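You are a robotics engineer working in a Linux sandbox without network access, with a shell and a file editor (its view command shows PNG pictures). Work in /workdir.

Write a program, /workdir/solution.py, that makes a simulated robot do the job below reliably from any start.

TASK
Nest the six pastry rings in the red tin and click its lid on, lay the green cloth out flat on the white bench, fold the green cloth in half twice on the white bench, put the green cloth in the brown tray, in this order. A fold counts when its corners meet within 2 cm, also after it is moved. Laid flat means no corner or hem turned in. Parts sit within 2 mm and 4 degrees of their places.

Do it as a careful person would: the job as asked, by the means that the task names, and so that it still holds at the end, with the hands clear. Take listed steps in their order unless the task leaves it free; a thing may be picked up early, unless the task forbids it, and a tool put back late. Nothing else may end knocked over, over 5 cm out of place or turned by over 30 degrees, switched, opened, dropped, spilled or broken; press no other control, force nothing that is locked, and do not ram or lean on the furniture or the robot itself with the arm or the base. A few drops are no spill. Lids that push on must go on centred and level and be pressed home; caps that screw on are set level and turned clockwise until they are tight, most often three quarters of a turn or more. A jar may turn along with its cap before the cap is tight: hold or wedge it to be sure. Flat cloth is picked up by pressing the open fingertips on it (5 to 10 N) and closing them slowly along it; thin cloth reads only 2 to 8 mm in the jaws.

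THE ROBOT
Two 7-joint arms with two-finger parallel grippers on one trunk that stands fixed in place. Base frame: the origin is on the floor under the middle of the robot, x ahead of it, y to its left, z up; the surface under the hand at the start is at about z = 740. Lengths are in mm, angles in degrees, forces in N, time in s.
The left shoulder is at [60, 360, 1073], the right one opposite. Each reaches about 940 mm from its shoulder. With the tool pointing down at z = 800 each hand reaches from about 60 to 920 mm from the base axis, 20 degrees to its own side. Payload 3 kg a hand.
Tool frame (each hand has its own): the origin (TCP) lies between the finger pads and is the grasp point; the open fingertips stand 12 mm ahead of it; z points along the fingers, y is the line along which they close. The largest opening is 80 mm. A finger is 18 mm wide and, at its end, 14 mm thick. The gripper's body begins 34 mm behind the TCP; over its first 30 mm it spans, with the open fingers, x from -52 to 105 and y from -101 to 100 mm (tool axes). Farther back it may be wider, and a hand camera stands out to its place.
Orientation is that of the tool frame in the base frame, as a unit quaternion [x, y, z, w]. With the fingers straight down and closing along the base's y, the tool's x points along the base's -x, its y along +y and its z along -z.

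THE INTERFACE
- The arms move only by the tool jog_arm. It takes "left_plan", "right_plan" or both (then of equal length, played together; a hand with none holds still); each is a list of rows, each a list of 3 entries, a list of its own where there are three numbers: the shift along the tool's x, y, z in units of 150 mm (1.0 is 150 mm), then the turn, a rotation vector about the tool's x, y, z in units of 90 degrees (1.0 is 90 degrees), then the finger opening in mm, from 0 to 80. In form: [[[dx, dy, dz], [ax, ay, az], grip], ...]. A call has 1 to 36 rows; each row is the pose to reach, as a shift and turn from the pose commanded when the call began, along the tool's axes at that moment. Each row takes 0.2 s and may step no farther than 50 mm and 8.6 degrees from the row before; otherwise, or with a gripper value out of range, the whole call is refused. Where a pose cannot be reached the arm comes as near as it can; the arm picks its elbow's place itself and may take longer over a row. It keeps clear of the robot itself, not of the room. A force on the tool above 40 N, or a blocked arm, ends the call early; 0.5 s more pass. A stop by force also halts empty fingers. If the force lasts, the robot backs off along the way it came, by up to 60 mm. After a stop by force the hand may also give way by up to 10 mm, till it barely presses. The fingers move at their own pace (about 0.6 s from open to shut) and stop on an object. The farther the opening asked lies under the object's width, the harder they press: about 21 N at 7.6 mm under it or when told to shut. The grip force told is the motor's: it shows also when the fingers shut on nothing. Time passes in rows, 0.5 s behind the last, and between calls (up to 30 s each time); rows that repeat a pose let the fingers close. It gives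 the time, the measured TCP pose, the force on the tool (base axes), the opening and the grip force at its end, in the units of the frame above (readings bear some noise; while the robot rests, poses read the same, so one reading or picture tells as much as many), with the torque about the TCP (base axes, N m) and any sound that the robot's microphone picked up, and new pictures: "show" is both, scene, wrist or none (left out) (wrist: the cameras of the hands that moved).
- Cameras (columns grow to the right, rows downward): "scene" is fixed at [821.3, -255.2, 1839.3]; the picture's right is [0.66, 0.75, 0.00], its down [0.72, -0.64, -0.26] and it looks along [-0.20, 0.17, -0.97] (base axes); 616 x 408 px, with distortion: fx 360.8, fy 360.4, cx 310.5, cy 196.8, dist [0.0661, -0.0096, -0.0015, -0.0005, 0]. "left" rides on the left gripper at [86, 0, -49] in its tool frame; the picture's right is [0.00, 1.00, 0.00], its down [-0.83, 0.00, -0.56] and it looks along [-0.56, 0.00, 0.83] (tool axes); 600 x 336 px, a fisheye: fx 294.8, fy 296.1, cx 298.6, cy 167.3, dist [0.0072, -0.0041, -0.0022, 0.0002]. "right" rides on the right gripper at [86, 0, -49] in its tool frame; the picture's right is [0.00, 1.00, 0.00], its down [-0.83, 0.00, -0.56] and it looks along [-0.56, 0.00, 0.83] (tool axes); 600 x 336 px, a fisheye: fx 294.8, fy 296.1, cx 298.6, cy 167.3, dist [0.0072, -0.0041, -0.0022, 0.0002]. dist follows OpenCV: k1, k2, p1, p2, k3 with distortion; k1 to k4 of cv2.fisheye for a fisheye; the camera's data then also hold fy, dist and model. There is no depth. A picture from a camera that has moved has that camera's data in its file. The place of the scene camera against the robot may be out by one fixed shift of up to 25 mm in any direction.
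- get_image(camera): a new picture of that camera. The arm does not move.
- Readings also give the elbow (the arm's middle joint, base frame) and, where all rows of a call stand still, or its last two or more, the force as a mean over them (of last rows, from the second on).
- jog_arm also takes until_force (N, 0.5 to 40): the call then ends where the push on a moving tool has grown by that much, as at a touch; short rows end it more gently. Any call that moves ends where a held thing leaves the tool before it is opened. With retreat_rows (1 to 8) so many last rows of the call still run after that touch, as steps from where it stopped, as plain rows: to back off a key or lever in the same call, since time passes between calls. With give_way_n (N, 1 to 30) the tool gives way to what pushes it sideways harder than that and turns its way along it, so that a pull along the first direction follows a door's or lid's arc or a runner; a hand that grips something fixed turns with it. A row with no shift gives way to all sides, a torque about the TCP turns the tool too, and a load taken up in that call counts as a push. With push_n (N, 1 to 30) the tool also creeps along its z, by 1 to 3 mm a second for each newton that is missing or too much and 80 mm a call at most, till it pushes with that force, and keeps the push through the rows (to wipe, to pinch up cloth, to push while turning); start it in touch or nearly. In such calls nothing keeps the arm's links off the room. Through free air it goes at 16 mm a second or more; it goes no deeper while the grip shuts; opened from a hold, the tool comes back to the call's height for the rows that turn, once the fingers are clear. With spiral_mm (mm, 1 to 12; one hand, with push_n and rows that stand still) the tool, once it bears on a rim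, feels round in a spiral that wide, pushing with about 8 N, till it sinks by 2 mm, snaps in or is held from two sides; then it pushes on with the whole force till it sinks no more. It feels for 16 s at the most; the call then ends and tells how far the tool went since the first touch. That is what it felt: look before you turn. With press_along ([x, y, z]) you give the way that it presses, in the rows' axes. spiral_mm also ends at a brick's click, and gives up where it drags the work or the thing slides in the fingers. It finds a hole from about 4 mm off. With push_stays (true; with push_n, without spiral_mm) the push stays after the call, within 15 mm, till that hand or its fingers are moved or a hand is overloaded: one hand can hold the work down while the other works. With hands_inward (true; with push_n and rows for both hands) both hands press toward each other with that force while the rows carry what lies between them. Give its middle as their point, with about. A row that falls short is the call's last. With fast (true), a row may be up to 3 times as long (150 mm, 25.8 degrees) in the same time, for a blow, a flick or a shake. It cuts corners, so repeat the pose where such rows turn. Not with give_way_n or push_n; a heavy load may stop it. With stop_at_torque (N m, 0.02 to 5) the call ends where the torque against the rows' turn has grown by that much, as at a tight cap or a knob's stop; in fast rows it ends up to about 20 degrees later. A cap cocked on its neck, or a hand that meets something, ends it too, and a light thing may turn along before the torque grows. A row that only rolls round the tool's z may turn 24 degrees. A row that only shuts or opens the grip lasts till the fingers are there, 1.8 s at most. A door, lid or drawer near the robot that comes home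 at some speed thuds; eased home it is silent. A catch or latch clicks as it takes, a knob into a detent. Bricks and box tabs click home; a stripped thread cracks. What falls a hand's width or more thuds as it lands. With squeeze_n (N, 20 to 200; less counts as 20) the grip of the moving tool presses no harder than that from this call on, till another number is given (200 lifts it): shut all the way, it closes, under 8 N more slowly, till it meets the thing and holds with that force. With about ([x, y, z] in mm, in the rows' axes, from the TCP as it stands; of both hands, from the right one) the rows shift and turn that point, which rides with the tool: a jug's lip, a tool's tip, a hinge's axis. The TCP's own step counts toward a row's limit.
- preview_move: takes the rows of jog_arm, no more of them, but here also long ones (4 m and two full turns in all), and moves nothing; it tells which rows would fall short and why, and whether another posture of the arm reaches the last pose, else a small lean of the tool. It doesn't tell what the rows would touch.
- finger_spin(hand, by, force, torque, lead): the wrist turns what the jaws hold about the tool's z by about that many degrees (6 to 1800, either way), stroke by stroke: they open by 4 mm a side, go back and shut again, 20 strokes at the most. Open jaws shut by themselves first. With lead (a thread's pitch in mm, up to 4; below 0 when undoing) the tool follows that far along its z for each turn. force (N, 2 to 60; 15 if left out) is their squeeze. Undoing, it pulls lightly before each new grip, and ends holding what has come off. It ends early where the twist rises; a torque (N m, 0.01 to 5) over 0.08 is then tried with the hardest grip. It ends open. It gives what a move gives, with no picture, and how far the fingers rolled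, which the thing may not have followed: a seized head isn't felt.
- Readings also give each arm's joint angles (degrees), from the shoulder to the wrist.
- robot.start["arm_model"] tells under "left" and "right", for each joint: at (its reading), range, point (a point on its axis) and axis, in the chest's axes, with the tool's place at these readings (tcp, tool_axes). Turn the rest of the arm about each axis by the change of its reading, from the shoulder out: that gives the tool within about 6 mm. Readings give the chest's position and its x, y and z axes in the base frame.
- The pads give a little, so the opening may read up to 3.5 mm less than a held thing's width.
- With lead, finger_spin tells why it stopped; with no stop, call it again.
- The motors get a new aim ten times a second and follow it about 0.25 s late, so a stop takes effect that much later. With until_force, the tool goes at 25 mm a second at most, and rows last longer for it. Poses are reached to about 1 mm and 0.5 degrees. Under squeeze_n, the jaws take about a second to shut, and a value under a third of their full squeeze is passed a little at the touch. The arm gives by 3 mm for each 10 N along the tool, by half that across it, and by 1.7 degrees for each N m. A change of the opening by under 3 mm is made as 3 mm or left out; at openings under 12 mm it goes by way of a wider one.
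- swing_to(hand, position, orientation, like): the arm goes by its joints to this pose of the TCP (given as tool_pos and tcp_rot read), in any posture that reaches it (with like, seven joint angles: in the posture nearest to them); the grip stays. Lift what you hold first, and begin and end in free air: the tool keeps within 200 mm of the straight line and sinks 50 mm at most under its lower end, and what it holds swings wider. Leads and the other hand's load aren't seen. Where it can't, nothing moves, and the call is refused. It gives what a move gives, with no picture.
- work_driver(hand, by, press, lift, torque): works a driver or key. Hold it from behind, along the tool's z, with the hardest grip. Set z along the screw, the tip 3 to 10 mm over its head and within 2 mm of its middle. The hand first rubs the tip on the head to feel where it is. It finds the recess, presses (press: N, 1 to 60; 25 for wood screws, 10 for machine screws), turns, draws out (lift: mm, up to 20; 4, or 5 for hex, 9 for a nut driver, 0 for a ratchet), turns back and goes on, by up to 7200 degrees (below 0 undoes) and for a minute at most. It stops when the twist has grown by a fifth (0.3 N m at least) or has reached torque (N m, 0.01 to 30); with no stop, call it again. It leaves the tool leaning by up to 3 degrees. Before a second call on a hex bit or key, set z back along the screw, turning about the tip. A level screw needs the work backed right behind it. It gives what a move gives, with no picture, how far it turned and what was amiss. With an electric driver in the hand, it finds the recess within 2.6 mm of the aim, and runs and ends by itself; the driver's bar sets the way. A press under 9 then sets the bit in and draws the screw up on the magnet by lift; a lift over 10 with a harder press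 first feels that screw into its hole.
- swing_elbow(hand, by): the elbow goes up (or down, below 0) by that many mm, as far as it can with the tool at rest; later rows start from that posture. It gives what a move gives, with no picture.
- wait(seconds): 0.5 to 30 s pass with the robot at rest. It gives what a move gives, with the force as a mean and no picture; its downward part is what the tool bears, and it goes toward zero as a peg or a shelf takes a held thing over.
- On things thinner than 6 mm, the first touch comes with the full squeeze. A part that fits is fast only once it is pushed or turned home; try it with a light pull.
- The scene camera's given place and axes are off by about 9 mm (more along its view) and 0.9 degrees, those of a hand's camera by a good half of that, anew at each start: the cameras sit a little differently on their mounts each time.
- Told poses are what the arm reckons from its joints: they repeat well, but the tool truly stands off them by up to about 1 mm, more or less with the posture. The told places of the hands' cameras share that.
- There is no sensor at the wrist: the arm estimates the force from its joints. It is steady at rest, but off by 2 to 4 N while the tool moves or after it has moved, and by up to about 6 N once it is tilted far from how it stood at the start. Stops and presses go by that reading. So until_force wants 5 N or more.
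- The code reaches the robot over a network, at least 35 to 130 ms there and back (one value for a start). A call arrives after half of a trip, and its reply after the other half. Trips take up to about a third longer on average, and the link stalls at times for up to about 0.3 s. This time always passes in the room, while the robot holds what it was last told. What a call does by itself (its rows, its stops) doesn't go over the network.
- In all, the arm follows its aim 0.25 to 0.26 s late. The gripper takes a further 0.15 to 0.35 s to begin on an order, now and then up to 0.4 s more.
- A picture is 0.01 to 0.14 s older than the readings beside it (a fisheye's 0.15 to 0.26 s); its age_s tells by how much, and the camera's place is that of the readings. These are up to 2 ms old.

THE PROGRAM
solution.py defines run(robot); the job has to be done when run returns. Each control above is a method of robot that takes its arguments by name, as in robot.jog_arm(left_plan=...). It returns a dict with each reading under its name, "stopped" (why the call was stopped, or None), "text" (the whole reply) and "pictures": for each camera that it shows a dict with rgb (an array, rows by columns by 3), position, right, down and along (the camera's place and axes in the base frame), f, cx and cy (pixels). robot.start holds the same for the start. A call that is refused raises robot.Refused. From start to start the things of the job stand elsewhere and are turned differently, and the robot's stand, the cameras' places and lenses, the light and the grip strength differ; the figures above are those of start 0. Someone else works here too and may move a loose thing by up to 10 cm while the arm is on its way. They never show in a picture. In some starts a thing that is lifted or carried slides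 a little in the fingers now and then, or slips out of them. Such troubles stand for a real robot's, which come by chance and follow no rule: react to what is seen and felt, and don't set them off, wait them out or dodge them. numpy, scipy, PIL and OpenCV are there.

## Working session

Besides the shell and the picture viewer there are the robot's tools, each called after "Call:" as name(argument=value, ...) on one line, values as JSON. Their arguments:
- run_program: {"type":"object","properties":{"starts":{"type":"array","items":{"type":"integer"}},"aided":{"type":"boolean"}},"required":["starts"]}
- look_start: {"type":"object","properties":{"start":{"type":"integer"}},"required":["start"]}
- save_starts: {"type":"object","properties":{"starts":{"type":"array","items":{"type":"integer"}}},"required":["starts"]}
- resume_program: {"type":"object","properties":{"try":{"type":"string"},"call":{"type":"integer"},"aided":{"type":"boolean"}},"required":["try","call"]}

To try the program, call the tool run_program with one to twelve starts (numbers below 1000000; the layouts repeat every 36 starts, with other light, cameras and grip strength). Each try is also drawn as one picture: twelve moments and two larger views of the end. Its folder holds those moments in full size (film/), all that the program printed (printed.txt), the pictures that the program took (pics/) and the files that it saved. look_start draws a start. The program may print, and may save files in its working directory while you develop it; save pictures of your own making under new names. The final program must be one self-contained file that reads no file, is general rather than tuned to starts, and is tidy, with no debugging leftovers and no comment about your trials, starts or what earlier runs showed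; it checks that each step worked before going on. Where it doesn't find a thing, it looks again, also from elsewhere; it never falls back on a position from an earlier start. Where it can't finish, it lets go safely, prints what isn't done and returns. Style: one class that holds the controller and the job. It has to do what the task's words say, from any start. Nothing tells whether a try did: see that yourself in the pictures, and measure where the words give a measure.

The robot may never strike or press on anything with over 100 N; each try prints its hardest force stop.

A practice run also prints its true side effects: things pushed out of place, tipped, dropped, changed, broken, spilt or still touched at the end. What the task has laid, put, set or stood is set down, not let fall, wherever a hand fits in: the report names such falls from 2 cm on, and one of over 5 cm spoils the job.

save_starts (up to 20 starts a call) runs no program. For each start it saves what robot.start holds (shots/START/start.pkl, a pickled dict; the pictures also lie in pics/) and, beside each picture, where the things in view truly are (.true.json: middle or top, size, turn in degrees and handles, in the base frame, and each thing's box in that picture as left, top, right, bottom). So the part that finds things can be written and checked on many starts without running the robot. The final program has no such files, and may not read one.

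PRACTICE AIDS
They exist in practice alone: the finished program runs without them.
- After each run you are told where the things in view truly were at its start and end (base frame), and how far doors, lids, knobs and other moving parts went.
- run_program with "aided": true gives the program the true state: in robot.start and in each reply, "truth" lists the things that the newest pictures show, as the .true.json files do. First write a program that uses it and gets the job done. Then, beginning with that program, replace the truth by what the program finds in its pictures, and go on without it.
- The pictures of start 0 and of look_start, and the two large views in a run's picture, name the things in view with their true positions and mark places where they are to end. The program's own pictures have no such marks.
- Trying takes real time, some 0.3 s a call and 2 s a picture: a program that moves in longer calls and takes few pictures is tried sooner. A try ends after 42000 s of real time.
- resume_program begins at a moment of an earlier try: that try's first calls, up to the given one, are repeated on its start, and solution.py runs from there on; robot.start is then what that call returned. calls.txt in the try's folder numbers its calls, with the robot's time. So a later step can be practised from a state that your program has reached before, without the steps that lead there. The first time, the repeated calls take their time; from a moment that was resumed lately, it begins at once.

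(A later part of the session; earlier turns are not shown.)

```bash
cd /workdir && cat src/70_fold.py src/80_job.py src/90_run.py
```

```text
    # ------------------------------------------------------------ folding and stowing the cloth

    def hem_poses(self, fold, tips, forward, inside=22.0):
        """Poses on the bench that close square to a hem, so far on from its corners and so far inside them."""
        return {hand: pose_at(tips[hand] + forward * fold.onward + inside * inward(fold.line, hand, 90),
                              PRESS_Z, fold.line - 90 - SIDE[hand] * 90, fold.tilts[hand]) for hand in HANDS}

    def plan_fold(self, points, number):
        """The corners that are taken for a fold, and those onto which they go; None if out of reach.

        The first fold goes to the left.  Its hem is drawn nearer as the cloth is lifted, and its upper
        layer is set a little toward the robot, as that will take the shorter way round the second fold.
        """
        line, way = (90.0, -1) if number else (180.0, 1)
        taken, base = (side_corners(points, line, side) for side in (way, -way))
        onward = unit(sum(base[hand] - taken[hand] for hand in HANDS))
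        line += wrap(heading(way * onward) + 90 - line)
        drawn = 0 if number else max(0, base[RIGHT][1] - HEM_Y + 0.8 * max(0, base[RIGHT][0] - 775))
        fold = SimpleNamespace(
            number=number, line=line, way=way, onward=onward, taken=taken, tilts=dict.fromkeys(HANDS, 0),
            base={hand: base[hand] - drawn * onward for hand in HANDS}, aside=(0 if number else 6) * direction(line))
        for hand in HANDS:
            for fold.tilts[hand] in (-8, 0, 8, 16, -16, 24, -24, 30):
                poses = [self.hem_poses(fold, *place)[hand] for place in ((taken, RIDGE), (fold.base, -50))]
                if self.is_free(poses[0][:2]) and min(self.slack(hand, pose) for pose in poses) > 3:
                    break
            else:
                return None
        return fold

    def seen_corners(self, fold, shots, tips, way, reach):
        """Where pictures show the rear (1) or front (-1) corners; those on the first crease stand higher."""
        found = {}
        for hand, shot in shots.items():
            with suppress(Failed):
                found[hand] = corner_near(shot, tips[hand], inward(fold.line, hand, 90 - 45 * way), reach,
                                          BENCH_Z + (8 if fold.number and hand == RIGHT else 3)).square
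        if not found:
            raise Failed("the corners of the cloth are not where they should be")
        shift = np.mean([found[hand] - tips[hand] for hand in found], axis=0)
        return {hand: found.get(hand, tips[hand] + shift) for hand in HANDS}

    def fold_over(self, points, number):
        """Pinches up a ridge along one hem, turns that half over like a page, and irons the hem open."""
        fold = self.plan_fold(points, number)
        if fold is None:
            raise Failed("the cloth is out of reach")
        shots = self.hover(self.hem_poses(fold, fold.taken, RIDGE), points, RIDGE_OPENING)
        taken, base = self.seen_corners(fold, shots, fold.taken, fold.way, 25), fold.base
        self.pinch(self.hem_poses(fold, taken, RIDGE), dict.fromkeys(HANDS, fold.onward))
        held = {hand: self.pose(hand)[:2] for hand in HANDS}
        flap = np.mean([(held[hand] - taken[hand]) @ fold.onward for hand in HANDS]) + CURLS[number]

        def ends(short):
            """The hands' poses, as far apart as they are, when the hem would come so far short of its goal."""
            shift = sum(base[hand] - taken[hand] for hand in HANDS) / 2 + fold.aside
            places = {hand: held[hand] + shift for hand in HANDS}
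            return {hand: self.hem_poses(fold, places, (base[hand] - places[hand]) @ fold.onward - flap - short, -1)[hand]
                    for hand in HANDS}

        for steps, reach in PAGE_TURNS[number]:
            self.check_hold(HANDS, self.move({hand: [shifted(ends(short)[hand], height * UP) for short, height in steps]
                                              for hand in HANDS}, speed=80, dwell=3))
            if reach:
                shots = {hand: self.shoot(hand) for hand in HANDS[:2 - number]}
                base = self.seen_corners(fold, shots, base, -fold.way, reach)
        self.fingers(HANDS, 15, 30, 40, 40)
        self.lift_hands(HANDS, 50)
        for behind in (50, 5):
            self.iron(self.hem_poses(fold, base, -flap - behind, 26), fold.onward)
        self.cloth = sum(base.values()) / 2 - (BREADTH if number else LENGTH) / 4 * fold.onward

    def fold_cloth(self):
        """Spreads the cloth and folds it twice, anew if a fold turns out badly; gives its outline."""
        folds = 0
        while self.state["clock"] < PATIENCE + 200:
            try:
                points = self.see_cloth() if folds else self.spread()
                if folds and not lies_folded(points, folds):
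                    folds = 0
                elif folds == 2:
                    return points
                else:
                    self.fold_over(points, folds)
                    folds += 1
            except Failed:
                if self.state["clock"] > PATIENCE:
                    raise
                self.put_down()
        raise Failed("the folds do not come out even")

    def scoop(self, tip, line):
        """With the right hand, pins the folded cloth near its closed corner and pushes the far crease up against the pin."""
        back, opening, pitches = direction(line + 90), 46.0, (4.0, 15.0)

        def pin(pose, gap):
            return pose[:3] + tool_axes(pose) @ [0, max(gap, 4) / 2, TIP]

        def over(tip):
            return pose_at(tip + (SCOOP_PIN[0] - opening / 2) * back + SCOOP_PIN[1] * direction(line), PRESS_Z, line)

        self.grip[RIGHT] = opening
        shot = self.look_from(RIGHT, self.lean(RIGHT, raised(over(tip), 840)))
        tip = corner_near(shot, tip, inward(line, RIGHT, 135), 30, BENCH_Z + 8).tip
        self.touch_down({RIGHT: turned(over(tip), direction(line), pitches[0])})
        here, plan = self.pose(RIGHT), []
        gaps = [opening] * 3 + [*np.linspace(opening, 0, 13), 0.0, 0.0]
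        for gap, before in zip(gaps, [opening] + gaps):
            pose = turned(here, direction(line), np.interp(gap, [6, opening], pitches[::-1]) - pitches[0])
            plan.append(self.rows(RIGHT, [shifted(pose, pin(here, opening) - pin(pose, before))])[0][:2] + [float(gap)])
        self.jog({RIGHT: plan}, push_n=10)
        self.grip[RIGHT] = 0.0
        self.check_hold([RIGHT], not self.state["stopped"])

    def draw_in(self, points):
        """Takes the folded cloth at its closed corner, where all layers hang together, and draws it over the tray's rim."""
        self.scoop(*far_right_corner(points))
        start = self.pose(RIGHT)[:2]
        end = self.tray.middle + closed_corner(self.tray.axis)
        for steps in (((0.03, 70), (0.4, 70)), ((0.7, 66), (0.9, 40), (1.0, 15))):
            path = [self.lean(RIGHT, pose_at(start + share * (end - start), PRESS_Z + height, self.tray.axis))
                    for share, height in steps]
            self.check_hold([RIGHT], self.go(RIGHT, *path, speed=70))
        self.cloth = self.tray.middle

    def free_right_hand(self):
        self.fingers([RIGHT], 14, 26, 26)
        self.go(RIGHT, shifted(self.pose(RIGHT), np.r_[10 * direction(self.tray.axis - 90), 8]), speed=40)
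        self.lift_hands([RIGHT])

    def stow(self, points):
        """Sets the tray corner to corner with the folded cloth and draws that into it."""
        for _ in range(5):
            middle, line = fit_rectangle(points).middle, far_right_corner(points)[1]
            if max(depth_in(self.tray.corners, xy) for xy in points) < 0:
                self.slide_tray(middle + 3.4 * closed_corner(line), line)
                points = self.see_cloth()
            with suppress(Failed):
                self.draw_in(points)
            self.free_right_hand()
            points = self.see_cloth(330, TRAY_FLOOR_Z + 5)
            if not measures(fit_rectangle(points, snap=0), LENGTH / 2 - 9, BREADTH / 2, 30):
                break
            if min(depth_in(self.tray.corners, xy) for xy in points) > 3:
                return
        raise Failed("the cloth does not come to lie neatly in the tray")

    def cloth_to_tray(self):
        """Folds the cloth and puts it in the tray; begins again if it comes undone on the way."""
        for _ in range(2):
            with suppress(Failed):
                return self.stow(self.fold_cloth())
            self.slide_tray(*self.tray_home)
        return self.stow(self.fold_cloth())

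    # ------------------------------------------------------------ the job

    def let_go(self):
        """Sets down whatever the hands hold."""
        for hand in HANDS:
            self.put_aside(hand)
        if self.work is not None:
            self.put_down()

    def do(self):
        """Does the job, puts the tray and the tin back, and prints what is not done."""
        steps = (("nesting the rings and closing the tin", self.fill_tin),
                 ("making room for the cloth", self.make_room),
                 ("folding the cloth and putting it in the tray", self.cloth_to_tray),
                 ("putting the tray back", lambda: self.slide_tray(*self.tray_home)),
                 ("putting the tin back", lambda: self.slide_tin(self.tin_home)))
        for name, step in steps:
            try:
                step()
            except Failed as failure:
                print(f"Not done: {name}, because {failure}.")
                with suppress(Failed):
                    self.let_go()
                if self.tray_home is None:
                    print("Not done: folding the cloth and putting it in the tray.")
                    break
        for hand in HANDS:
            with suppress(Failed):
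                self.park(hand)


def run(robot):
    Job(robot).do()
```

```bash
cd /workdir && cat src/60_cloth.py
```

```text
    # ------------------------------------------------------------ seeing the cloth

    def cloth_outline(self, shots, z=BENCH_Z + 2):
        """The cloth's outline in some pictures, and the points at which their view cuts it off."""
        mask, seen = colour_map(shots, "cloth", z)
        mask[:, int(to_cells([0, self.left_edge - 15])[0]):] = 0
        points = border(mask)
        if points is None:
            return None, []
        clear = cv2.erode(seen.astype(np.uint8), disc(9)).astype(np.float32)
        return points, points[sample(clear, to_cells(points)) < 0.5]

    def see_cloth(self, height=450.0, z=BENCH_Z + 2):
        """The whole outline of the cloth as it lies, with the hands off it."""
        spots = [self.cloth] + [self.work + [dx, dy] for dy in (0, -350, 300) for dx in (-100, 150)]
        for xy in spots:
            shots = []
            for _ in range(4):
                hand = RIGHT if xy[1] < 130 else LEFT
                self.park(OTHER[hand])
                self.grip[hand] = 80.0
                shots.append(self.look_from(hand, self.view_pose(hand, xy, height)))
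                points, cut = self.cloth_outline(shots, z)
                if points is None:
                    break
                self.cloth = points.mean(axis=0)
                if not len(cut) or len(shots) == 4:
                    return points
                xy = (self.cloth + nearest(cut, cut.mean(axis=0))) / 2
        raise Failed("the cloth is not found")

    def is_free(self, xy):
        """Whether fingers can press here: on the bench, clear of the tin and of the tray's rim."""
        return (10 < xy[0] - self.near_edge < DEEPEST + 20 and abs(depth_in(self.tray.corners, xy)) > 28
                and np.linalg.norm(xy - self.places["tin"][:2]) > 90)

    # ------------------------------------------------------------ handling the cloth

    def pinch_pose(self, hand, xy, yaw, best_tilt=0.0):
        """A pose within reach that has both fingertips on the bench, either side of a line along the yaw."""
        middle = self.bearing(hand, xy) - SIDE[hand] * 45
        yaw = middle + wrap(yaw - middle)
        return max((pose_at(xy, PRESS_Z, yaw, tilt) for tilt in (best_tilt, 0, 8, -8, 16, -15, 24)),
                   key=lambda pose: min(self.slack(hand, pose), self.slack(hand, raised(pose, 840)), 10))

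    def corner_pose(self, hand, corner, depth=CORNER_DEPTH):
        return self.pinch_pose(hand, corner.tip + depth * corner.inward, heading(corner.inward))

    def can_pinch(self, hand, corner):
        pose = self.corner_pose(hand, corner)
        return self.is_free(pose[:2]) and self.slack(hand, pose) > 3

    def pair_poses(self, pair):
        poses = {}
        for hand, toe in ((LEFT, pair.left_toe), (RIGHT, pair.right_toe)):
            xy = np.array(pair[:2]) + SIDE[hand] * pair.span / 2 * direction(pair.line)
            pose = pose_at(xy, pair.z, pair.line - 90 - SIDE[hand] * toe, splay(pair.span))
            poses[hand] = turned(pose, direction(pair.line), pair.pitch)
        return poses

    def lean_pair(self, poses):
        """These poses within reach; the right hand leans away from a left one that leans toward it."""
        left = self.lean(LEFT, poses[LEFT])
        toward = np.degrees(np.arcsin(tool_axes(left)[:2, 2] @ unit((poses[LEFT] - poses[RIGHT])[:2])))
        return {LEFT: left, RIGHT: self.lean(RIGHT, poses[RIGHT], toward if toward > 12 and left[2] > 1000 else 0)}

    def as_held(self, like):
        """A pair like this one, but placed where the hands are."""
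        left, right = self.pose(LEFT)[:3], self.pose(RIGHT)[:3]
        return Pair(*(left + right) / 2, 90 + wrap(heading(left - right) - 90), np.linalg.norm((left - right)[:2]), *like[5:])

    def rub(self, openings, ways=None, force=7.5):
        """Presses the fingertips on the cloth and takes them slowly along it to these openings.

        Given a level direction for each, the hands follow it by half of what their fingers close,
        so that the rest of the cloth stays where it is.
        """
        def plan(hand):
            now = min(self.gap(hand), 80)
            gaps = [self.grip[hand]] * 3 + [*np.linspace(now, openings[hand], count)] + [openings[hand]] * 2
            way = np.r_[ways[hand] if ways else (0, 0), 0] @ tool_axes(self.pose(hand)) / 300
            least = 0 if openings[hand] else 4
            return [[(way * (max(now, least) - max(before, least))).tolist(), [0, 0, 0], float(gap)]
                    for before, gap in zip([now] * 4 + gaps[3:], gaps)]

        count = 2 + int(max(abs(self.gap(hand) - openings[hand]) for hand in openings) / (4 if ways else 9))
        for push in ({"push_n": force}, {}, {}):        # fingers that jam on the bench go on without the push
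            self.jog({hand: plan(hand) for hand in openings}, **push)
            if not self.state["stopped"]:
                break
            self.grip.update({hand: min(self.gap(hand), 80) for hand in openings})
        self.grip.update(openings)

    def touch_down(self, poses):
        """From above these poses, sets the open fingertips on the cloth."""
        def descend(height, **options):
            return self.move({hand: [raised(pose, PRESS_Z + height)] for hand, pose in poses.items()}, **options)

        if not descend(34, speed=150, dwell=2):
            raise Failed("the hands did not get to the cloth")
        if descend(12, until_force=8):
            descend(-4, speed=10, until_force=5)

    def pinch(self, poses, ways=None):
        self.touch_down(poses)
        bare = [hand for hand in poses if self.pose(hand)[2] < PRESS_Z + 0.9]
        if bare and len(poses) == 1:        # both fingers stand beside the cloth, and would jam on the bench
            self.go(bare[0], raised(self.pose(bare[0]), PRESS_Z + 1.5), dwell=1)
            self.fingers(bare, *np.linspace(self.grip[bare[0]], 0, 7), 0, 0)
        else:
            self.rub({hand: 0.0 for hand in poses}, ways, 10.0 if ways else 7.5)
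        missed = [hand for hand in poses if not LEAST_GAP < self.gap(hand) < 25]
        if missed:
            self.move({hand: [shifted(self.pose(hand), 6 * UP)] for hand in missed}, speed=40)
            self.fingers(missed, 20, 40, 40)
            self.lift_hands(missed)
            raise Failed("a pinch missed the cloth")

    def pinch_corner(self, hand, corner, grips=CORNER_GRIPS, clear=840.0):
        """Pinches a corner, if need be farther in and wider; gives how far from its tip."""
        for depth, opening in grips:
            pose = self.corner_pose(hand, corner, depth)
            self.grip[hand] = opening
            self.travel(hand, raised(pose, clear), z=clear)
            with suppress(Failed):
                self.pinch({hand: pose})
                return depth
        raise Failed("a pinch missed the cloth")

    def hover(self, poses, points, opening):
        """Takes both hands above these poses, checks that the cloth still has this outline, and gives their pictures."""
        apart = 50 * unit((poses[LEFT] - poses[RIGHT])[:2])
        for hand in sorted(HANDS, key=lambda hand: SIDE[hand] * self.pose(hand)[1]):
            self.grip[hand] = opening
            self.travel(hand, self.lean(hand, raised(shifted(poses[hand], SIDE[hand] * apart), 880)))
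        self.move({hand: [raised(pose, 840)] for hand, pose in poses.items()}, dwell=2)
        shots = {hand: self.shoot(hand) for hand in HANDS}
        if any(has_moved(shot, points) for shot in shots.values()):
            raise Failed("the cloth has been moved")
        return shots

    def lift_hands(self, hands, by=70.0):
        self.move({hand: [self.lean(hand, shifted(self.pose(hand), by * UP))] for hand in hands}, speed=120)

    def holding(self):
        """The hands that hold cloth."""
        return [hand for hand in HANDS if self.grip[hand] < 5 and self.gap(hand) > LEAST_GAP]

    def check_hold(self, hands, arrived=True):
        if set(hands) - set(self.holding()):
            raise Failed("the cloth slipped")
        if not arrived:
            raise Failed("the hands were held up")

    def move_pair(self, *pairs, **options):
        """Takes both hands through some pairs of poses; tells whether they got there."""
        stations = [self.as_held(pairs[0])]
        for pair in pairs:
            count = 1 + int(abs(pair.line - stations[-1].line) / 12)
            stations += [Pair(*row) for row in np.linspace(stations[-1], pair, count + 1)[1:]]
        poses = [self.lean_pair(self.pair_poses(station)) for station in stations[1:]]
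        return self.move({hand: [pose[hand] for pose in poses] for hand in HANDS}, **options)

    def carry_cloth(self, *pairs, stops=False, **options):
        self.check_hold(HANDS, self.move_pair(*pairs, **options) or stops)

    def stretch(self, pair):
        """Goes to a pair's place and takes the hands apart, to its span or until the cloth is taut; gives the span."""
        self.carry_cloth(pair._replace(span=min(self.as_held(pair).span, pair.span - 20) - 15), dwell=2)
        self.carry_cloth(pair, speed=14, until_force=5, stops=True)
        return self.as_held(pair).span - (15 if self.state["stopped"] else 0)

    def lay(self, end, way, hang):
        """Lays down what hangs this far from both hands, which go forward (1) or back (-1) to the end."""
        def before(distance, height):
            return ahead(end, -way * distance, BENCH_Z + height)

        self.carry_cloth(before(hang + RUN_UP, hang + 45), speed=180, dwell=4, stops=True)
        self.carry_cloth(before(hang + RUN_UP - 30, hang + RUN_UP / 4 - 13), before(hang - 55, hang - 42),
                         before(30, 45), before(0, TIP + 10), speed=120, dwell=1)
        self.cloth = np.array(before(hang / 2, 0)[:2])

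    def iron(self, poses, way):
        """Unrolls a flap: at each pose one finger pins the cloth while the other, a little raised, strokes this way."""
        poses = {hand: turned(pose, across(way), -1.5) for hand, pose in poses.items()}
        self.grip.update(dict.fromkeys(poses, 0.0))
        self.move({hand: [raised(pose, PRESS_Z + 48)] for hand, pose in poses.items()}, speed=150, dwell=2)
        self.touch_down(poses)
        self.rub(dict.fromkeys(poses, 80.0), dict.fromkeys(poses, -way), 10.0)
        self.lift_hands(poses, 40)

    def smooth_corners(self):
        """Lets go of two corners and strokes them outward."""
        poses = {hand: shifted(self.pinch_pose(hand, self.pose(hand)[:2], self.pose(hand)[3]), UP) for hand in HANDS}
        self.move({hand: [shifted(pose, 6 * UP), pose] for hand, pose in poses.items()}, speed=20)
        self.fingers(HANDS, 16, 32, 48, 48)
        self.move({hand: [shifted(pose, -14 * direction(pose[3]))] for hand, pose in poses.items()}, speed=30)
        self.lift_hands(HANDS)

    def put_down(self):
        """Lowers whatever cloth the hands hold onto the work place, and frees them."""
        hands = self.holding()
        if any(self.pose(hand)[2] > 830 for hand in hands):
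            if len(hands) == 1:
                self.fingers([OTHER[hands[0]]], 40)
                self.park(OTHER[hands[0]])
            poses = {hand: self.pose(hand) for hand in hands}
            shift = self.work - np.mean([pose[:2] for pose in poses.values()], axis=0)
            top = max(900, *(pose[2] for pose in poses.values()))
            self.move({hand: [self.lean(hand, pose_at(pose[:2] + by, z, pose[3]))
                              for by, z in ((0, top), (shift, top), (shift, 790))] for hand, pose in poses.items()})
            self.cloth = self.work
        self.fingers(HANDS, 20, 40, 40)
        low = [hand for hand in HANDS if self.pose(hand)[2] < SAFE_Z]
        if low:
            self.lift_hands(low, 90)

    # ------------------------------------------------------------ spreading the cloth

    def trail(self, hand, length):
        """Hangs the cloth from a hand and lays its lower end out on the bench; gives where that should be."""
        side, middle = SIDE[hand], np.array([min(self.work[0], 580), np.clip(self.work[1] + 40, -35, 35)])

        def at(offset, height):
            return self.lean(hand, pose_at(middle + [0, side * offset], BENCH_Z + height, -side * 80))

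        here = self.pose(hand)
        self.check_hold([hand], self.go(hand, self.lean(hand, raised(here, max(here[2], 860))),
                                        at(-150, length + 20), dwell=4))
        self.check_hold([hand], self.go(hand, at(20, length - 130), at(0.93 * length - 150, 0.31 * length)))
        return middle - [0, side * 70]

    def take_tail(self, hand):
        """The other hand trails the cloth; this one pinches its free end, which is a corner."""
        length, away = DIAGONAL, np.array([0.0, SIDE[hand]])
        for _ in range(3):
            self.park(hand)
            expected = self.trail(OTHER[hand], length)
            self.grip[hand] = 80.0
            points = self.cloth_outline([self.look_from(hand, self.view_pose(hand, expected, 330))])[0]
            short = 300 if points is None else expected @ away - (points @ away).max()
            if short < 150:
                break
            length -= 0.7 * short
        else:
            raise Failed("the end of the cloth is not found")
        tip = points[np.argmax(points @ away)]
        ends = [corner for corner in find_corners(points) if (tip - corner.tip) @ away < 25
                and corner.inward @ away < -0.3] or [SimpleNamespace(tip=tip, inward=-away, flaw=0)]
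        self.pinch_corner(hand, min(ends, key=lambda corner: corner.flaw - corner.tip @ away / 2))

    def take_anywhere(self, points, attempt):
        """Pinches the cloth at what looks most like a corner, on later attempts elsewhere."""
        middle = points.mean(axis=0)
        spots = sorted(find_corners(points), key=lambda corner: 4 * corner.flaw - np.linalg.norm(corner.tip - middle))[:3]
        spots += [SimpleNamespace(tip=xy - [CORNER_DEPTH, 0], inward=direction(0))
                  for xy in (middle, *(points[::40] + middle) / 2) if depth_in(points, xy) > 20]
        options = [(hand, spot) for spot in spots for hand in [RIGHT if spot.tip[1] < 40 else LEFT]
                   if self.can_pinch(hand, spot)]
        if not options:
            raise Failed("the cloth is out of reach")
        hand, spot = options[attempt % len(options)]
        self.park(OTHER[hand])
        self.pinch_corner(hand, spot, clear=860)

    def hand_over(self, hand):
        """Both hands hold the cloth; the other one lets go, close by this one."""
        other, here = OTHER[hand], self.pose(hand)
        beside = pose_at(here[:2] - [0, SIDE[hand] * 300], here[2] + 90, self.pose(other)[3])
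        self.go(other, self.lean(other, beside))
        self.fingers([other], 20, 40, 40)
        self.lift_hands([other])

    def lay_by_diagonal(self, at_corner):
        """From the hold of one hand, finds two opposite corners and lays the cloth down folded between them."""
        end = Pair(min(self.work[0] - 150, self.near_edge + DEEPEST - 400), self.work[1] + 40, 0.0, 90.0, DIAGONAL - 37)
        for turn in range(int(at_corner), 5):
            hand = OTHER[self.holding()[0]]
            self.take_tail(hand)
            if turn:
                span = self.stretch(ahead(end, 190, BENCH_Z + 380))
                if span > LENGTH - 10 * turn:
                    self.lay(end._replace(span=span), -1, 305)
                    return self.smooth_corners()
            self.hand_over(hand)
            self.check_hold([hand])
        raise Failed("the cloth is tangled")

    def landing(self, edge, over):
        """How the cloth is laid by a long edge: where the hands end, which way they go, and how much hangs from them."""
        toe, way, hang = 90 + 45 * edge.way, -edge.way if over else edge.way, BREADTH - 42
        x = self.work[0] + way * (BREADTH / 2 - (55 if over else INSET))
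        x = min(x, self.near_edge + DEEPEST - (hang + RUN_UP if way < 0 else 30))
        return Pair(x, self.work[1], 0.0, 90.0, LENGTH - 58, toe, toe), way, hang

    def can_take(self, edge):
        """Whether both hands can pinch an edge, and then lay the cloth by it."""
        end, way, hang = self.landing(edge, False)
        first = self.pair_poses(ahead(end, -way * (hang + RUN_UP - 30), BENCH_Z + hang))
        return abs(wrap(edge.line - end.line, 180)) < 58 and all(
            self.can_pinch(hand, edge.corners[hand]) and self.slack(hand, self.lean(hand, first[hand])) > 0
            for hand in HANDS)

    def upper_edge(self, points):
        """Of a cloth folded along its diagonal, the long edge whose hem is seen to run on over the other layer."""
        edges = crossing_edges(points)
        if not edges:
            return None
        spot = edges[0].notch + 30 * np.mean([edge.onward for edge in edges], axis=0)
        hand = RIGHT if spot[1] < 60 else LEFT
        self.park(OTHER[hand])
        shots = [self.look_from(hand, self.view_pose(hand, spot, 170, yaw)) for yaw in (0, -SIDE[hand] * 165)]
        seams = [sum(seam_contrast(shot, edge.notch + 10 * edge.onward, edge.onward) for shot in shots)
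                 for edge in edges]
        edge = edges[np.argmax(seams)]
        return edge if (len(edges) > 1 or seams[0] > 0.06) and self.can_take(edge) else None

    def choose_edge(self, points, lays):
        """The long edge to take next, or None, and whether to turn the cloth over by it.

        Corners straighten while they hang free, so the edges are taken by turns.  A corner that
        lands turned in and stays so lies under the cloth, and can be opened once that is turned
        over.  A hem that was turned in at both holds stays so, and calls for a fresh start.
        """
        share = area(points) / (LENGTH * BREADTH)
        if share < 0.64:
            return (self.upper_edge(points) if share > 0.38 and len(lays) < 2 else None), False
        if len(lays) > 6 or sum(lay.span < LENGTH - 72 for lay in lays[-2:]) == 2:
            return None, False
        edges = [edge for edge in long_edges(points) if self.can_take(edge)]
        if not lays:
            return min(edges, default=None, key=lambda edge: edge.flaw), False
        over = not lays[-1].over and any(lays[-1].way * (corner.tip - points.mean(axis=0))[0] < 0
                                         for corner in turned_corners(points, 11))
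        return max(edges, default=None, key=lambda edge: (edge.way == lays[-1].way) == over), over

    def lay_by_edge(self, edge, points, over):
        """Hangs the cloth from the corners of an edge and lays it out, the same side up or turned over."""
        self.hover({hand: self.corner_pose(hand, edge.corners[hand]) for hand in HANDS}, points, CORNER_OPENING)
        for hand in sorted(HANDS, key=lambda hand: edge.corners[hand].flaw):
            self.pinch_corner(hand, edge.corners[hand])
        self.lift_hands(HANDS, 90)
        end, way, hang = self.landing(edge, over)
        middle = ahead(end, -way * (hang / 2 + 50), BENCH_Z + hang + 80)
        self.carry_cloth(self.as_held(middle)._replace(x=self.work[0], y=self.work[1], z=BENCH_Z + 280, line=edge.line))
        span = self.stretch(middle)
        self.lay(end._replace(span=span), way, hang)
        if over:
            self.fingers(HANDS, 15, 30, 40, 40)
            self.lift_hands(HANDS)
        else:
            self.smooth_corners()
        return SimpleNamespace(way=way, over=over, span=span)

    def open_corner(self, corner):
        """Irons a corner outward, which opens it if it lies turned in on top."""
        hand = RIGHT if corner.tip[1] < self.cloth[1] else LEFT
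        self.park(OTHER[hand])
        for inside in (2 * corner.size + 30, max(2 * corner.size - 12, 42))[int(corner.size < 12):]:
            xy = corner.tip - inside * corner.way
            pose = max((self.pinch_pose(hand, xy, heading(corner.way) + turn) for turn in (90, -90)), key=lambda pose: (
                min(self.slack(hand, shifted(pose, 40 * corner.way)), 10), -abs(pose[3] - self.pose(hand)[3])))
            if self.slack(hand, shifted(pose, 40 * corner.way)) > 0 and self.is_free(xy + 40 * corner.way):
                self.travel(hand, raised(pose, PRESS_Z + 48), z=PRESS_Z + 48)
                self.iron({hand: pose}, corner.way)

    def spread(self):
        """Works on the cloth until it lies flat, its long sides along the bench; gives its outline."""
        lays, ironed, mishaps = [], False, 0
        while self.state["clock"] < PATIENCE:
            try:
                at_corner = len(self.holding()) == 1
                if not at_corner:
                    points = self.see_cloth()
                    if turned_corners(points, 6) and not ironed:
                        ironed = True
                        for corner in turned_corners(points, 6):
                            self.open_corner(corner)
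                        continue
                    if lies_flat(points) and self.plan_fold(points, 0):
                        return points
                    edge, over = self.choose_edge(points, lays) if mishaps % 4 < 3 else (None, False)
                    if edge is not None:
                        lays, ironed = lays + [self.lay_by_edge(edge, points, over)], False
                        continue
                    self.take_anywhere(points, mishaps)
                lays, ironed = [], False
                self.lay_by_diagonal(at_corner)
                mishaps = 0
            except Failed:
                mishaps += 1
                if len(self.holding()) != 1 or mishaps % 3 == 0:
                    self.put_down()
        raise Failed("the cloth does not come to lie flat")
```

```bash
cd /workdir && cat src/20_cloth_vision.py src/30_control.py
```

```text
# ---------------------------------------------------------------- the cloth in pictures

def colour_map(shots, colour, z=BENCH_Z + 2):
    """The map cells that have a colour, and those that are seen at all."""
    seen = sum(map_of(shot, shot.visible, z) for shot in shots)
    coloured = sum(map_of(shot, colour_mask(shot, colour) * shot.visible, z) for shot in shots)
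    mask = (coloured > np.maximum(0.5 * seen, 0.3)).astype(np.uint8)
    mask = cv2.morphologyEx(cv2.morphologyEx(mask, cv2.MORPH_OPEN, disc(3)), cv2.MORPH_CLOSE, disc(3))
    return mask, seen > 0.5


def border(mask):
    """The outline, anticlockwise in even steps, of a map's largest patch; None if that is small."""
    contours = cv2.findContours(mask, cv2.RETR_EXTERNAL, cv2.CHAIN_APPROX_NONE)[0]
    contour = max(contours, key=cv2.contourArea, default=None)
    if contour is None or cv2.contourArea(contour) * CELL ** 2 < 4000:
        return None
    points = to_bench(contour[:, 0])
    points = gaussian_filter1d(points, 1.2, axis=0, mode="wrap")
    if area(points) < 0:
        points = points[::-1]
    closed = np.vstack([points, points[:1]])
    run = np.r_[0, np.cumsum(np.linalg.norm(np.diff(closed, axis=0), axis=1))]
    steps = np.arange(0, run[-1] - 1, CELL)
    points = np.c_[np.interp(steps, run, closed[:, 0]), np.interp(steps, run, closed[:, 1])]
    tangents = unit(np.roll(points, -2, axis=0) - np.roll(points, 2, axis=0))
    return points + 0.45 * CELL * tangents[:, ::-1] * [1, -1]


def cross(a, b):
    return a[..., 0] * b[..., 1] - a[..., 1] * b[..., 0]


def area(points):
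    return cross(points, np.roll(points, -1, axis=0)).sum() / 2


def fit_line(points):
    """A point on the line through these points, and its direction from the first to the last."""
    middle = points.mean(axis=0)
    along = np.linalg.svd(points - middle)[2][0]
    return middle, along * np.sign((points[-1] - points[0]) @ along)


def meet(first, second):
    """Where two lines cross."""
    return first[0] + first[1] * cross(second[0] - first[0], second[1]) / cross(first[1], second[1])


def find_corners(points):
    """The jutting corners of an outline."""
    ahead, behind = (unit(np.roll(points, -step, axis=0) - points) for step in (14, -14))
    angles = np.degrees(np.arctan2(cross(ahead, behind), (ahead * behind).sum(axis=1))) % 360
    corners = []
    for index in np.flatnonzero((angles < 135) & (angles == minimum_filter1d(angles, 29, mode="wrap"))):
        sides = [np.take(points, index + way * np.arange(3, 22), axis=0, mode="wrap") for way in (1, -1)]
        lines = [fit_line(side) for side in sides]
        angle = np.degrees(np.arccos(np.clip(lines[0][1] @ lines[1][1], -1, 1)))
        apex = meet(*lines) if 25 < angle < 150 else points[index]
        blunt = float(np.linalg.norm(apex - points[index]))
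        rough = max(np.abs(cross(side - line[0], line[1])).max() for side, line in zip(sides, lines))
        corners.append(SimpleNamespace(
            tip=apex if blunt < 5 else points[index], angle=angle, blunt=blunt,
            inward=unit(ahead[index] + behind[index]), flaw=blunt + rough + abs(angle - 90) / 4))
    return corners


def nearest(points, places):
    """The points of an outline that are nearest to some places."""
    return points[np.linalg.norm(points - np.asarray(places)[..., None, :], axis=-1).argmin(axis=-1)]


def depth_in(points, xy):
    """How far a place lies inside an outline; below 0, outside."""
    return cv2.pointPolygonTest(points.astype(np.float32), (float(xy[0]), float(xy[1])), True)


def fit_rectangle(points, snap=24.0):
    """The four straight sides that fit an outline; its corners go anticlockwise, a long side first.

    Where the outline has a sharp corner close by, that is taken.
    """
    box = cv2.boxPoints(cv2.minAreaRect(points.astype(np.float32))).astype(float)
    box = box if area(box) > 0 else box[::-1]
    box = np.roll(box, -int(np.linalg.norm(box[1] - box[0]) < np.linalg.norm(box[2] - box[1])), axis=0)
    lines = [fit_line(nearest(points, np.linspace(a, b, 40)[3:-3])) for a, b in zip(box, np.roll(box, -1, axis=0))]
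    corners = box
    if all(cross(lines[i - 1][1], lines[i][1]) > 0.8 for i in range(4)):
        corners = np.array([meet(lines[i - 1], lines[i]) for i in range(4)])
    sharp = [corner for corner in find_corners(points) if abs(corner.angle - 90) < 20 and corner.blunt < 7]
    matches = [[corner.tip for corner in sharp if np.linalg.norm(corner.tip - xy) < snap] for xy in corners]
    corners = np.array([tips[0] if tips else xy for tips, xy in zip(matches, corners)])
    sides = np.roll(corners, -1, axis=0) - corners
    return SimpleNamespace(
        corners=corners, middle=corners.mean(axis=0), axis=wrap(heading(sides[0] - sides[2]), 180),
        lengths=np.linalg.norm(sides[::2], axis=1), breadths=np.linalg.norm(sides[1::2], axis=1),
        rough=max(abs(depth_in(corners, xy)) for xy in points[::3]),
        blunt=np.linalg.norm(nearest(points, corners) - corners, axis=1).max())


def measures(rectangle, length, breadth, margin):
    """Whether an outline is a rectangle whose sides are this long, within a margin."""
    errors = np.r_[rectangle.lengths - length, rectangle.breadths - breadth]
    return max(*np.abs(errors), rectangle.rough, rectangle.blunt) < margin


def lies_flat(points):
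    """Whether an outline is that of the whole cloth, with no corner or hem turned in."""
    rectangle = fit_rectangle(points)
    return area(points) > 0.945 * LENGTH * BREADTH and measures(rectangle, LENGTH, BREADTH, 21) and rectangle.blunt < 11


def lies_folded(points, folds):
    """Whether an outline is that of the cloth folded in half once or twice."""
    length, breadth = (BREADTH + 5, LENGTH / 2 - 12) if folds == 1 else (LENGTH / 2 - 9, BREADTH / 2 - 4)
    return measures(fit_rectangle(points, snap=0), length, breadth, 21)


def ahead(pair, distance, z):
    """A pair shifted forward, square to its line, and set at a height."""
    x, y = np.array(pair[:2]) + distance * direction(pair.line - 90)
    return pair._replace(x=x, y=y, z=z)


def splay(span):
    """The tilt that keeps the wrists apart when the hands are this close."""
    return float(np.clip((span - 260) / 5, -12, 0))


def inward(line, hand, toe=45.0):
    """The way into the cloth from the corner that a hand holds, if the cloth lies ahead of this line."""
    return direction(line - 90 - SIDE[hand] * toe)


def side_corners(points, line, side):
    """The corners of a rectangle's rear (1) or front (-1) side, which runs along about this line."""
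    corners = fit_rectangle(points).corners
    return {hand: corners[np.argmin(corners @ inward(line, hand, 90 - 45 * side))] for hand in HANDS}


def far_right_corner(points):
    """The corner at which the twice folded cloth is closed, and the heading of its far side."""
    tips = side_corners(points, 90.0, -1)
    return tips[RIGHT], heading(tips[LEFT] - tips[RIGHT])


def closed_corner(line):
    """From the middle of the twice folded cloth, which lies along this line, to where it is held."""
    return (BREADTH / 4 - SCOOP_PIN[0] + 5) * direction(line - 90) - (LENGTH / 4 - SCOOP_PIN[1]) * direction(line)


def corner_near(shot, xy, way, reach, z=BENCH_Z + 2):
    """The corner of the cloth that lies near a place and leads about this way into the cloth.

    As its tip may stand up, it is also judged by its hems: `square` is where they would meet.
    """
    points = border(colour_map([shot], "cloth", z)[0])
    corners = [corner for corner in ([] if points is None else find_corners(points))
               if corner.inward @ way > 0.85 and np.linalg.norm(corner.tip - xy) < reach]
    if not corners:
        raise Failed("a corner of the cloth is not where it should be")
    corner = min(corners, key=lambda corner: np.linalg.norm(corner.tip - xy))
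    hems = np.array([direction(heading(way) + turn) for turn in (-45, 45)])
    near = np.take(points, np.linalg.norm(points - corner.tip, axis=1).argmin() + np.arange(-45, 46), axis=0, mode="wrap")
    runs = (near - corner.tip) @ hems.T
    offsets = [runs[(20 < runs[:, i]) & (runs[:, i] < 60) & (np.abs(runs[:, 1 - i]) < 25), 1 - i] for i in (1, 0)]
    corner.square = corner.tip + [np.median(offset) if len(offset) else 0.0 for offset in offsets] @ hems
    return corner


def corner_at(points, xy, way):
    """The corner of an outline near a place that leads about this way into it, or else its blunt end there."""
    corners = [corner for corner in find_corners(points)
               if corner.angle < 112 and corner.inward @ way > 0.6 and np.linalg.norm(corner.tip - xy) < 45]
    if corners:
        return min(corners, key=lambda corner: np.linalg.norm(corner.tip - xy))
    depth = next((depth for depth in range(-20, 200, 2) if depth_in(points, xy + depth * way) > 0), 200)
    return SimpleNamespace(tip=xy + (depth - 6) * way, inward=way, flaw=15 + abs(depth) / 2)


def edge_between(points, corners):
    """An edge of the cloth with a corner for each hand; its way is -1 if the cloth lies ahead of its line, else 1."""
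    left, right = sorted(corners, key=lambda corner: -corner.tip[1])
    return SimpleNamespace(
        corners={LEFT: left, RIGHT: right}, flaw=left.flaw + right.flaw,
        length=np.linalg.norm(left.tip - right.tip), line=heading(left.tip - right.tip),
        way=np.sign(cross(left.tip - right.tip, points.mean(axis=0) - right.tip)))


def long_edges(points):
    """The long edges of a cloth that lies nearly open."""
    box = fit_rectangle(points, snap=0).corners
    ways = unit(unit(np.roll(box, 1, axis=0) - box) + unit(np.roll(box, -1, axis=0) - box))
    corners = [corner_at(points, xy, way) for xy, way in zip(box, ways)]
    return [edge_between(points, corners[:2]), edge_between(points, corners[2:])]


def turned_corners(points, least):
    """Of a cloth that lies open otherwise, the corners of which at least this much is turned in or up."""
    rectangle = fit_rectangle(points)
    if area(points) < 0.86 * LENGTH * BREADTH or rectangle.lengths.min() < LENGTH - 45:
        return []
    return [SimpleNamespace(tip=tip, way=unit(tip - fold), size=np.linalg.norm(tip - fold))
            for tip, fold in zip(rectangle.corners, nearest(points, rectangle.corners))
            if np.linalg.norm(tip - fold) > least and depth_in(points, tip) < 0]


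def crossing_edges(points):
    """The long edges of a cloth that lies folded along its diagonal.

    Each runs from one of two peaks, past the notch between them, to the farther end of the fold.
    """
    hull = cv2.convexHull(points.astype(np.float32))[:, 0].astype(float)
    ends = np.array(max(combinations(hull, 2), key=lambda pair: np.linalg.norm(pair[1] - pair[0])))
    along = unit(ends[1] - ends[0])
    runs, heights = (points - ends.mean(axis=0)) @ along, np.abs(cross(along, points - ends[0]))
    depths = np.array([depth_in(hull, xy) for xy in points]) * (heights > 110) * (np.abs(runs) < 110)
    notch, edges = np.argmax(depths), []
    for end, side in ((ends[0], 1), (ends[1], -1)):
        tall = heights * (side * (runs - runs[notch]) >= 0 if depths[notch] > 8 else 1)
        peak = points[tall > tall.max() - 4].mean(axis=0)
        inner = points[np.linalg.norm(points - end, axis=1) < 60].mean(axis=0)
        edge = edge_between(points, [corner_at(points, peak, unit(unit(ends - peak).sum(axis=0))),
                                     corner_at(points, end, unit(inner - end))])
        edge.notch, edge.onward = points[notch], unit(unit(end - points[notch]) + unit(points[notch] - peak))
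        if tall.max() > 150 and edge.length > 380:
            edges.append(edge)
    return edges


def seam_contrast(shot, start, along):
    """How dark a line a picture shows on the cloth, from near a place on in about this direction."""
    steps, offsets = np.arange(0, 90, 2.0), np.arange(-22, 22.1, 1.0)
    contrasts = []
    for angle in np.arange(-12, 12.1, 1.5) + heading(along):
        xy = start + steps[:, None, None] * direction(angle) + offsets[:, None] * across(direction(angle))
        pixels = project(shot, np.dstack([xy, np.full(xy.shape[:2], BENCH_Z + 4)]))
        light = np.log(sample(shot.grey, pixels) + 1)
        cloth = sample(colour_mask(shot, "cloth") * shot.visible, pixels) > 0.9
        darkness = (light[:, :-8] + light[:, 8:]) / 2 - light[:, 4:-4]
        contrasts.append((darkness * cloth[:, :-8] * cloth[:, 8:]).mean(axis=0).max())
    return max(contrasts)


def has_moved(shot, points):
    """Whether a picture shows cloth well outside an earlier outline."""
    mask = colour_map([shot], "cloth")[0] & colour_map([shot], "cloth", BENCH_Z + 24)[0]
    around = np.zeros_like(mask)
    cv2.circle(around, tuple(int(v) for v in to_cells(shot.pose)), int(260 / CELL), 1, -1)
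    cv2.fillPoly(around, [to_cells(points).astype(np.int32)], 0)
    return cv2.morphologyEx(mask & around, cv2.MORPH_OPEN, disc(7)).sum() * CELL ** 2 > 1200


# ---------------------------------------------------------------- the bench and the tray in pictures

def bench_edge(shots, start, outward):
    """Where the bench ends, going from a place on it in a direction."""
    steps = np.arange(0, 560, CELL)
    xy = start + steps[:, None, None] * outward + np.arange(-150, 151, 10)[:, None] * across(outward)
    strength = np.zeros(len(steps) - 6)
    for shot in shots:
        pixels = project(shot, np.dstack([xy, np.full(xy.shape[:2], BENCH_Z)]))
        grey, chroma, seen = (sample(image, pixels) for image in (shot.grey, shot.chroma, shot.visible))
        change = (np.abs(grey[6:] - grey[:-6]) + np.abs(chroma[6:] - chroma[:-6])) / (grey[:-6] + 10)
        strength = np.maximum(strength, np.median(change * (seen[6:] * seen[:-6] > 0.9), axis=1))
    return start + steps[np.argmax(strength > min(0.7 * strength.max(), 0.3))] * outward


def detect_tray(shot):
    """The rectangle of the tray's rim, or None."""
    mask = colour_map([shot], "brown", TRAY_RIM_Z)[0]
    _, labels, stats, _ = cv2.connectedComponentsWithStats(cv2.morphologyEx(mask, cv2.MORPH_CLOSE, disc(7)))
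    for index in 1 + np.argsort(-stats[1:, cv2.CC_STAT_AREA])[:4]:
        points = border((labels == index).astype(np.uint8))
        if points is not None:
            rectangle = fit_rectangle(points, snap=0)
            if np.abs([rectangle.lengths - TRAY[0], rectangle.breadths - TRAY[1]]).max() < 22:
                rectangle.axis = 45 + wrap(rectangle.axis - 45, 180)
                return rectangle
    return None


class Job:
    """The robot's controller and the job."""

    def __init__(self, robot):
        self.robot = robot
        self.state = robot.start
        chest = np.array(self.state["chest position"])
        self.shoulder = {h: chest + self.state["arm_model"][h]["point"][0] for h in HANDS}
        self.grip = {hand: 80.0 for hand in HANDS}
        self.mount = {hand: np.zeros(7) for hand in HANDS}
        self.tint = {}
        self.places = {}
        self.nested = []
        self.pile = np.zeros((0, 2))
        self.load = {hand: None for hand in HANDS}
        self.hold = np.zeros(3)
        self.off_centre = {hand: 0.0 for hand in HANDS}
        self.tin_bias = 0.0
        self.snapped = False
        self.near_edge = self.left_edge = None
        self.work = self.cloth = self.tray = self.tray_home = self.tin_home = None

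    # ------------------------------------------------------------ arms

    def pose(self, hand):
        """The hand's pose, with its yaw unwound as far as the wrist is."""
        position = np.array(self.state[hand + "_tool_pos"], float)
        axes = Rotation.from_quat(self.state[hand + "_tcp_rot"]).as_matrix()
        yaw, tilt, roll = Rotation.from_matrix(axes @ DOWN).as_euler("ZYX", degrees=True)
        wound = self.bearing(hand, position) + SIDE[hand] * self.state[hand + "_joint angles"][6]
        return np.r_[position, wound + wrap(yaw - wound), tilt, roll]

    def gap(self, hand):
        return self.state[hand + "_finger_gap"]

    def bearing(self, hand, xy):
        return heading(xy[:2] - self.shoulder[hand][:2])

    def slack(self, hand, pose):
        """How far a pose lies within the arm's reach and the wrist's range; below 0, outside."""
        axis = tool_axes(pose)[:, 2]
        wrist = pose[:3] - 207 * axis - self.shoulder[hand]
        depth = wrist @ axis
        span = np.hypot(np.linalg.norm(wrist - depth * axis) - 88, depth)
        twist = SIDE[hand] * (pose[3] - self.bearing(hand, pose))
        return min(712 - span, span - 245, 2 * (twist + 192), 2 * (110 - twist))

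    def path_slack(self, hand, poses):
        return min(self.slack(hand, a + (b - a) * t) for a, b in zip(poses, poses[1:])
                   for t in np.linspace(0, 1, 9)[1:])

    def lean(self, hand, pose, least=0):
        """This pose, leaning no more than the arm's reach calls for."""
        pivot = across(direction(self.bearing(hand, pose)))
        poses = [turned(pose, pivot, -angle) for angle in (least, 0, 8, 16, 24, 32, 40, 50, 60, -10, -20)]
        return max((pose for pose in poses if pose is poses[1] or underside(pose) > BENCH_Z + 14),
                   key=lambda pose: min(self.slack(hand, pose), 18))

    def move(self, paths, speed=220.0, dwell=0, **options):
        """Takes hands through lists of poses together; tells whether they got there."""
        poses = {hand: [self.pose(hand)] for hand in paths}
        for goals in zip(*paths.values()):
            steps = [goal - poses[hand][-1] for hand, goal in zip(paths, goals)]
            count = int(np.ceil(max(max(np.linalg.norm(step[:3]) / min(0.2 * speed, 48),
                                        (np.linalg.norm(step[3:5]) + abs(step[5])) / 8, 1e-3)
                                    for step in steps)))
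            for hand, step in zip(paths, steps):
                start = poses[hand][-1]
                poses[hand] += [start + step * (i + 1) / count for i in range(count)]
        poses = {hand: rows[1:] + rows[-1:] * dwell for hand, rows in poses.items()}
        for first in range(0, max(len(next(iter(poses.values()))) - 1, 1), 35):
            chunk = {hand: rows[first:first + 36] for hand, rows in poses.items()}
            self.jog({hand: self.rows(hand, rows) for hand, rows in chunk.items()}, **options)
            if self.state["stopped"] or any(np.linalg.norm(self.pose(hand)[:3] - rows[-1][:3]) > 16
                                            for hand, rows in chunk.items()):
                return False
        return True

    def rows(self, hand, poses):
        here = self.pose(hand)
        axes = tool_axes(here)
        return [[((pose[:3] - here[:3]) @ axes / 150).tolist(),
                 (Rotation.from_matrix(axes.T @ tool_axes(pose)).as_rotvec(degrees=True) / 90).tolist(),
                 self.grip[hand]] for pose in poses]

    def jog(self, plans, **options):
        try:
            self.state = self.robot.jog_arm(**{h + "_plan": rows for h, rows in plans.items()}, **options)
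        except self.robot.Refused as refusal:
            raise Failed(f"a move was refused: {refusal}") from refusal
        self.snapped |= any(line.startswith("heard") and ("snap" in line or "click" in line)
                            for line in self.state["text"].splitlines())

    def go(self, hand, *poses, **options):
        return self.move({hand: poses}, **options)

    def settle(self, hand, pose):
        """Goes to a pose close by, as exactly as the arm can."""
        for _ in range(3):
            self.go(hand, pose, speed=120, dwell=1)
            if np.linalg.norm(self.pose(hand)[:2] - pose[:2]) < 0.4:
                break

    def fingers(self, hands, *openings, **options):
        """Takes the fingers through these openings while the hands stand still."""
        openings = [float(np.clip(opening, 0, 80)) for opening in openings]
        self.jog({hand: [[[0, 0, 0], [0, 0, 0], opening] for opening in openings] for hand in hands},
                 **options)
        self.grip.update({hand: openings[-1] for hand in hands})

    def route(self, hand, start, goal, z):
        """Poses that lead from start to goal at the height z or above, within reach."""
        ends = [raised(start, max(start[2], z)), raised(goal, max(goal[2], z))]
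        routes = [ends]
        bearings = [self.bearing(hand, end) for end in ends]
        for radius in (560, 460, 660):
            easy = [np.r_[self.shoulder[hand][:2] + radius * direction(bearing), end[2:]]
                    for bearing, end in zip(bearings, ends)]
            routes.append([ends[0], *easy, ends[1]])
        return max(routes, key=lambda poses: min(self.path_slack(hand, poses), 0)) + [goal]

    def travel(self, hand, goal, z=SAFE_Z, **options):
        poses = self.route(hand, self.pose(hand), goal, z)
        moving = [b for a, b in zip([self.pose(hand)] + poses, poses) if np.abs(b - a).max() > 1]
        return self.go(hand, *(moving or [goal]), **options)

    def retreat(self, hand):
        """Takes a hand to its resting place, round the other one; tells whether it got there."""
        rest, here = pose_at([400, SIDE[hand] * 470], 1060), self.pose(hand)
        if np.linalg.norm(here - rest) > 10:
            apart = SIDE[hand] * (here[1] - self.pose(OTHER[hand])[1])
            if apart < 200:
                clear = raised(here, max(here[2], SAFE_Z))
                self.go(hand, *(self.lean(hand, shifted(clear, [0, SIDE[hand] * by])) for by in (0, 260 - apart)))
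            if not self.travel(hand, rest):
                return False
            self.straighten(hand)
        return True

    def park(self, hand):
        """Takes a hand out of the other's way."""
        if not self.retreat(hand) and self.grip[OTHER[hand]] > 5:
            self.retreat(OTHER[hand])
            self.retreat(hand)

    def straighten(self, hand):
        """Brings the elbow back on top if it has wandered off."""
        joints = self.state[hand + "_joint angles"]
        if abs(joints[2]) > 45 or abs(joints[4]) > 60:
            pose = self.pose(hand)
            bearing = self.bearing(hand, pose)
            like = [-SIDE[hand] * bearing, 0, 0, 135, 0, 45, SIDE[hand] * (pose[3] - bearing)]
            try:
                self.state = self.robot.swing_to(
                    hand=hand, position=pose[:3].tolist(),
                    orientation=self.state[hand + "_tcp_rot"], like=[float(q) for q in like])
            except self.robot.Refused:
                pass

    # ------------------------------------------------------------ cameras

    def shoot(self, hand):
        picture = self.robot.get_image(camera=hand)["pictures"][hand]
        if hand not in self.tint:
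            self.tint[hand] = bench_tint(picture["rgb"])
        return make_shot(picture, hand, self.pose(hand), self.gap(hand), self.tint[hand], self.mount[hand])

    def look_from(self, hand, pose, z=SAFE_Z):
        self.travel(hand, pose, z, dwell=3)
        return self.shoot(hand)

    def view_pose(self, hand, xy, height, yaw=0.0):
        """A pose within reach from which the camera, about this high, has xy in mid view."""
        for tilt in (30, 20, 10, 0, -10):
            pose = pose_at(xy, BENCH_Z, yaw, tilt)
            axes = tool_axes(pose)
            ray = axes @ unit([-0.5, 0.0, 0.866])
            pose[:3] += ray * height / ray[2] - axes @ CAMERA
            if self.slack(hand, pose) > 15:
                return pose
        middle = self.shoulder[hand][:2] + 520 * direction(self.bearing(hand, pose))
        if np.linalg.norm(middle - xy) < 30:
            return pose_at(middle, 1000, 0, 20)
        return self.view_pose(hand, xy + 30 * unit(middle - xy), height, yaw)
```

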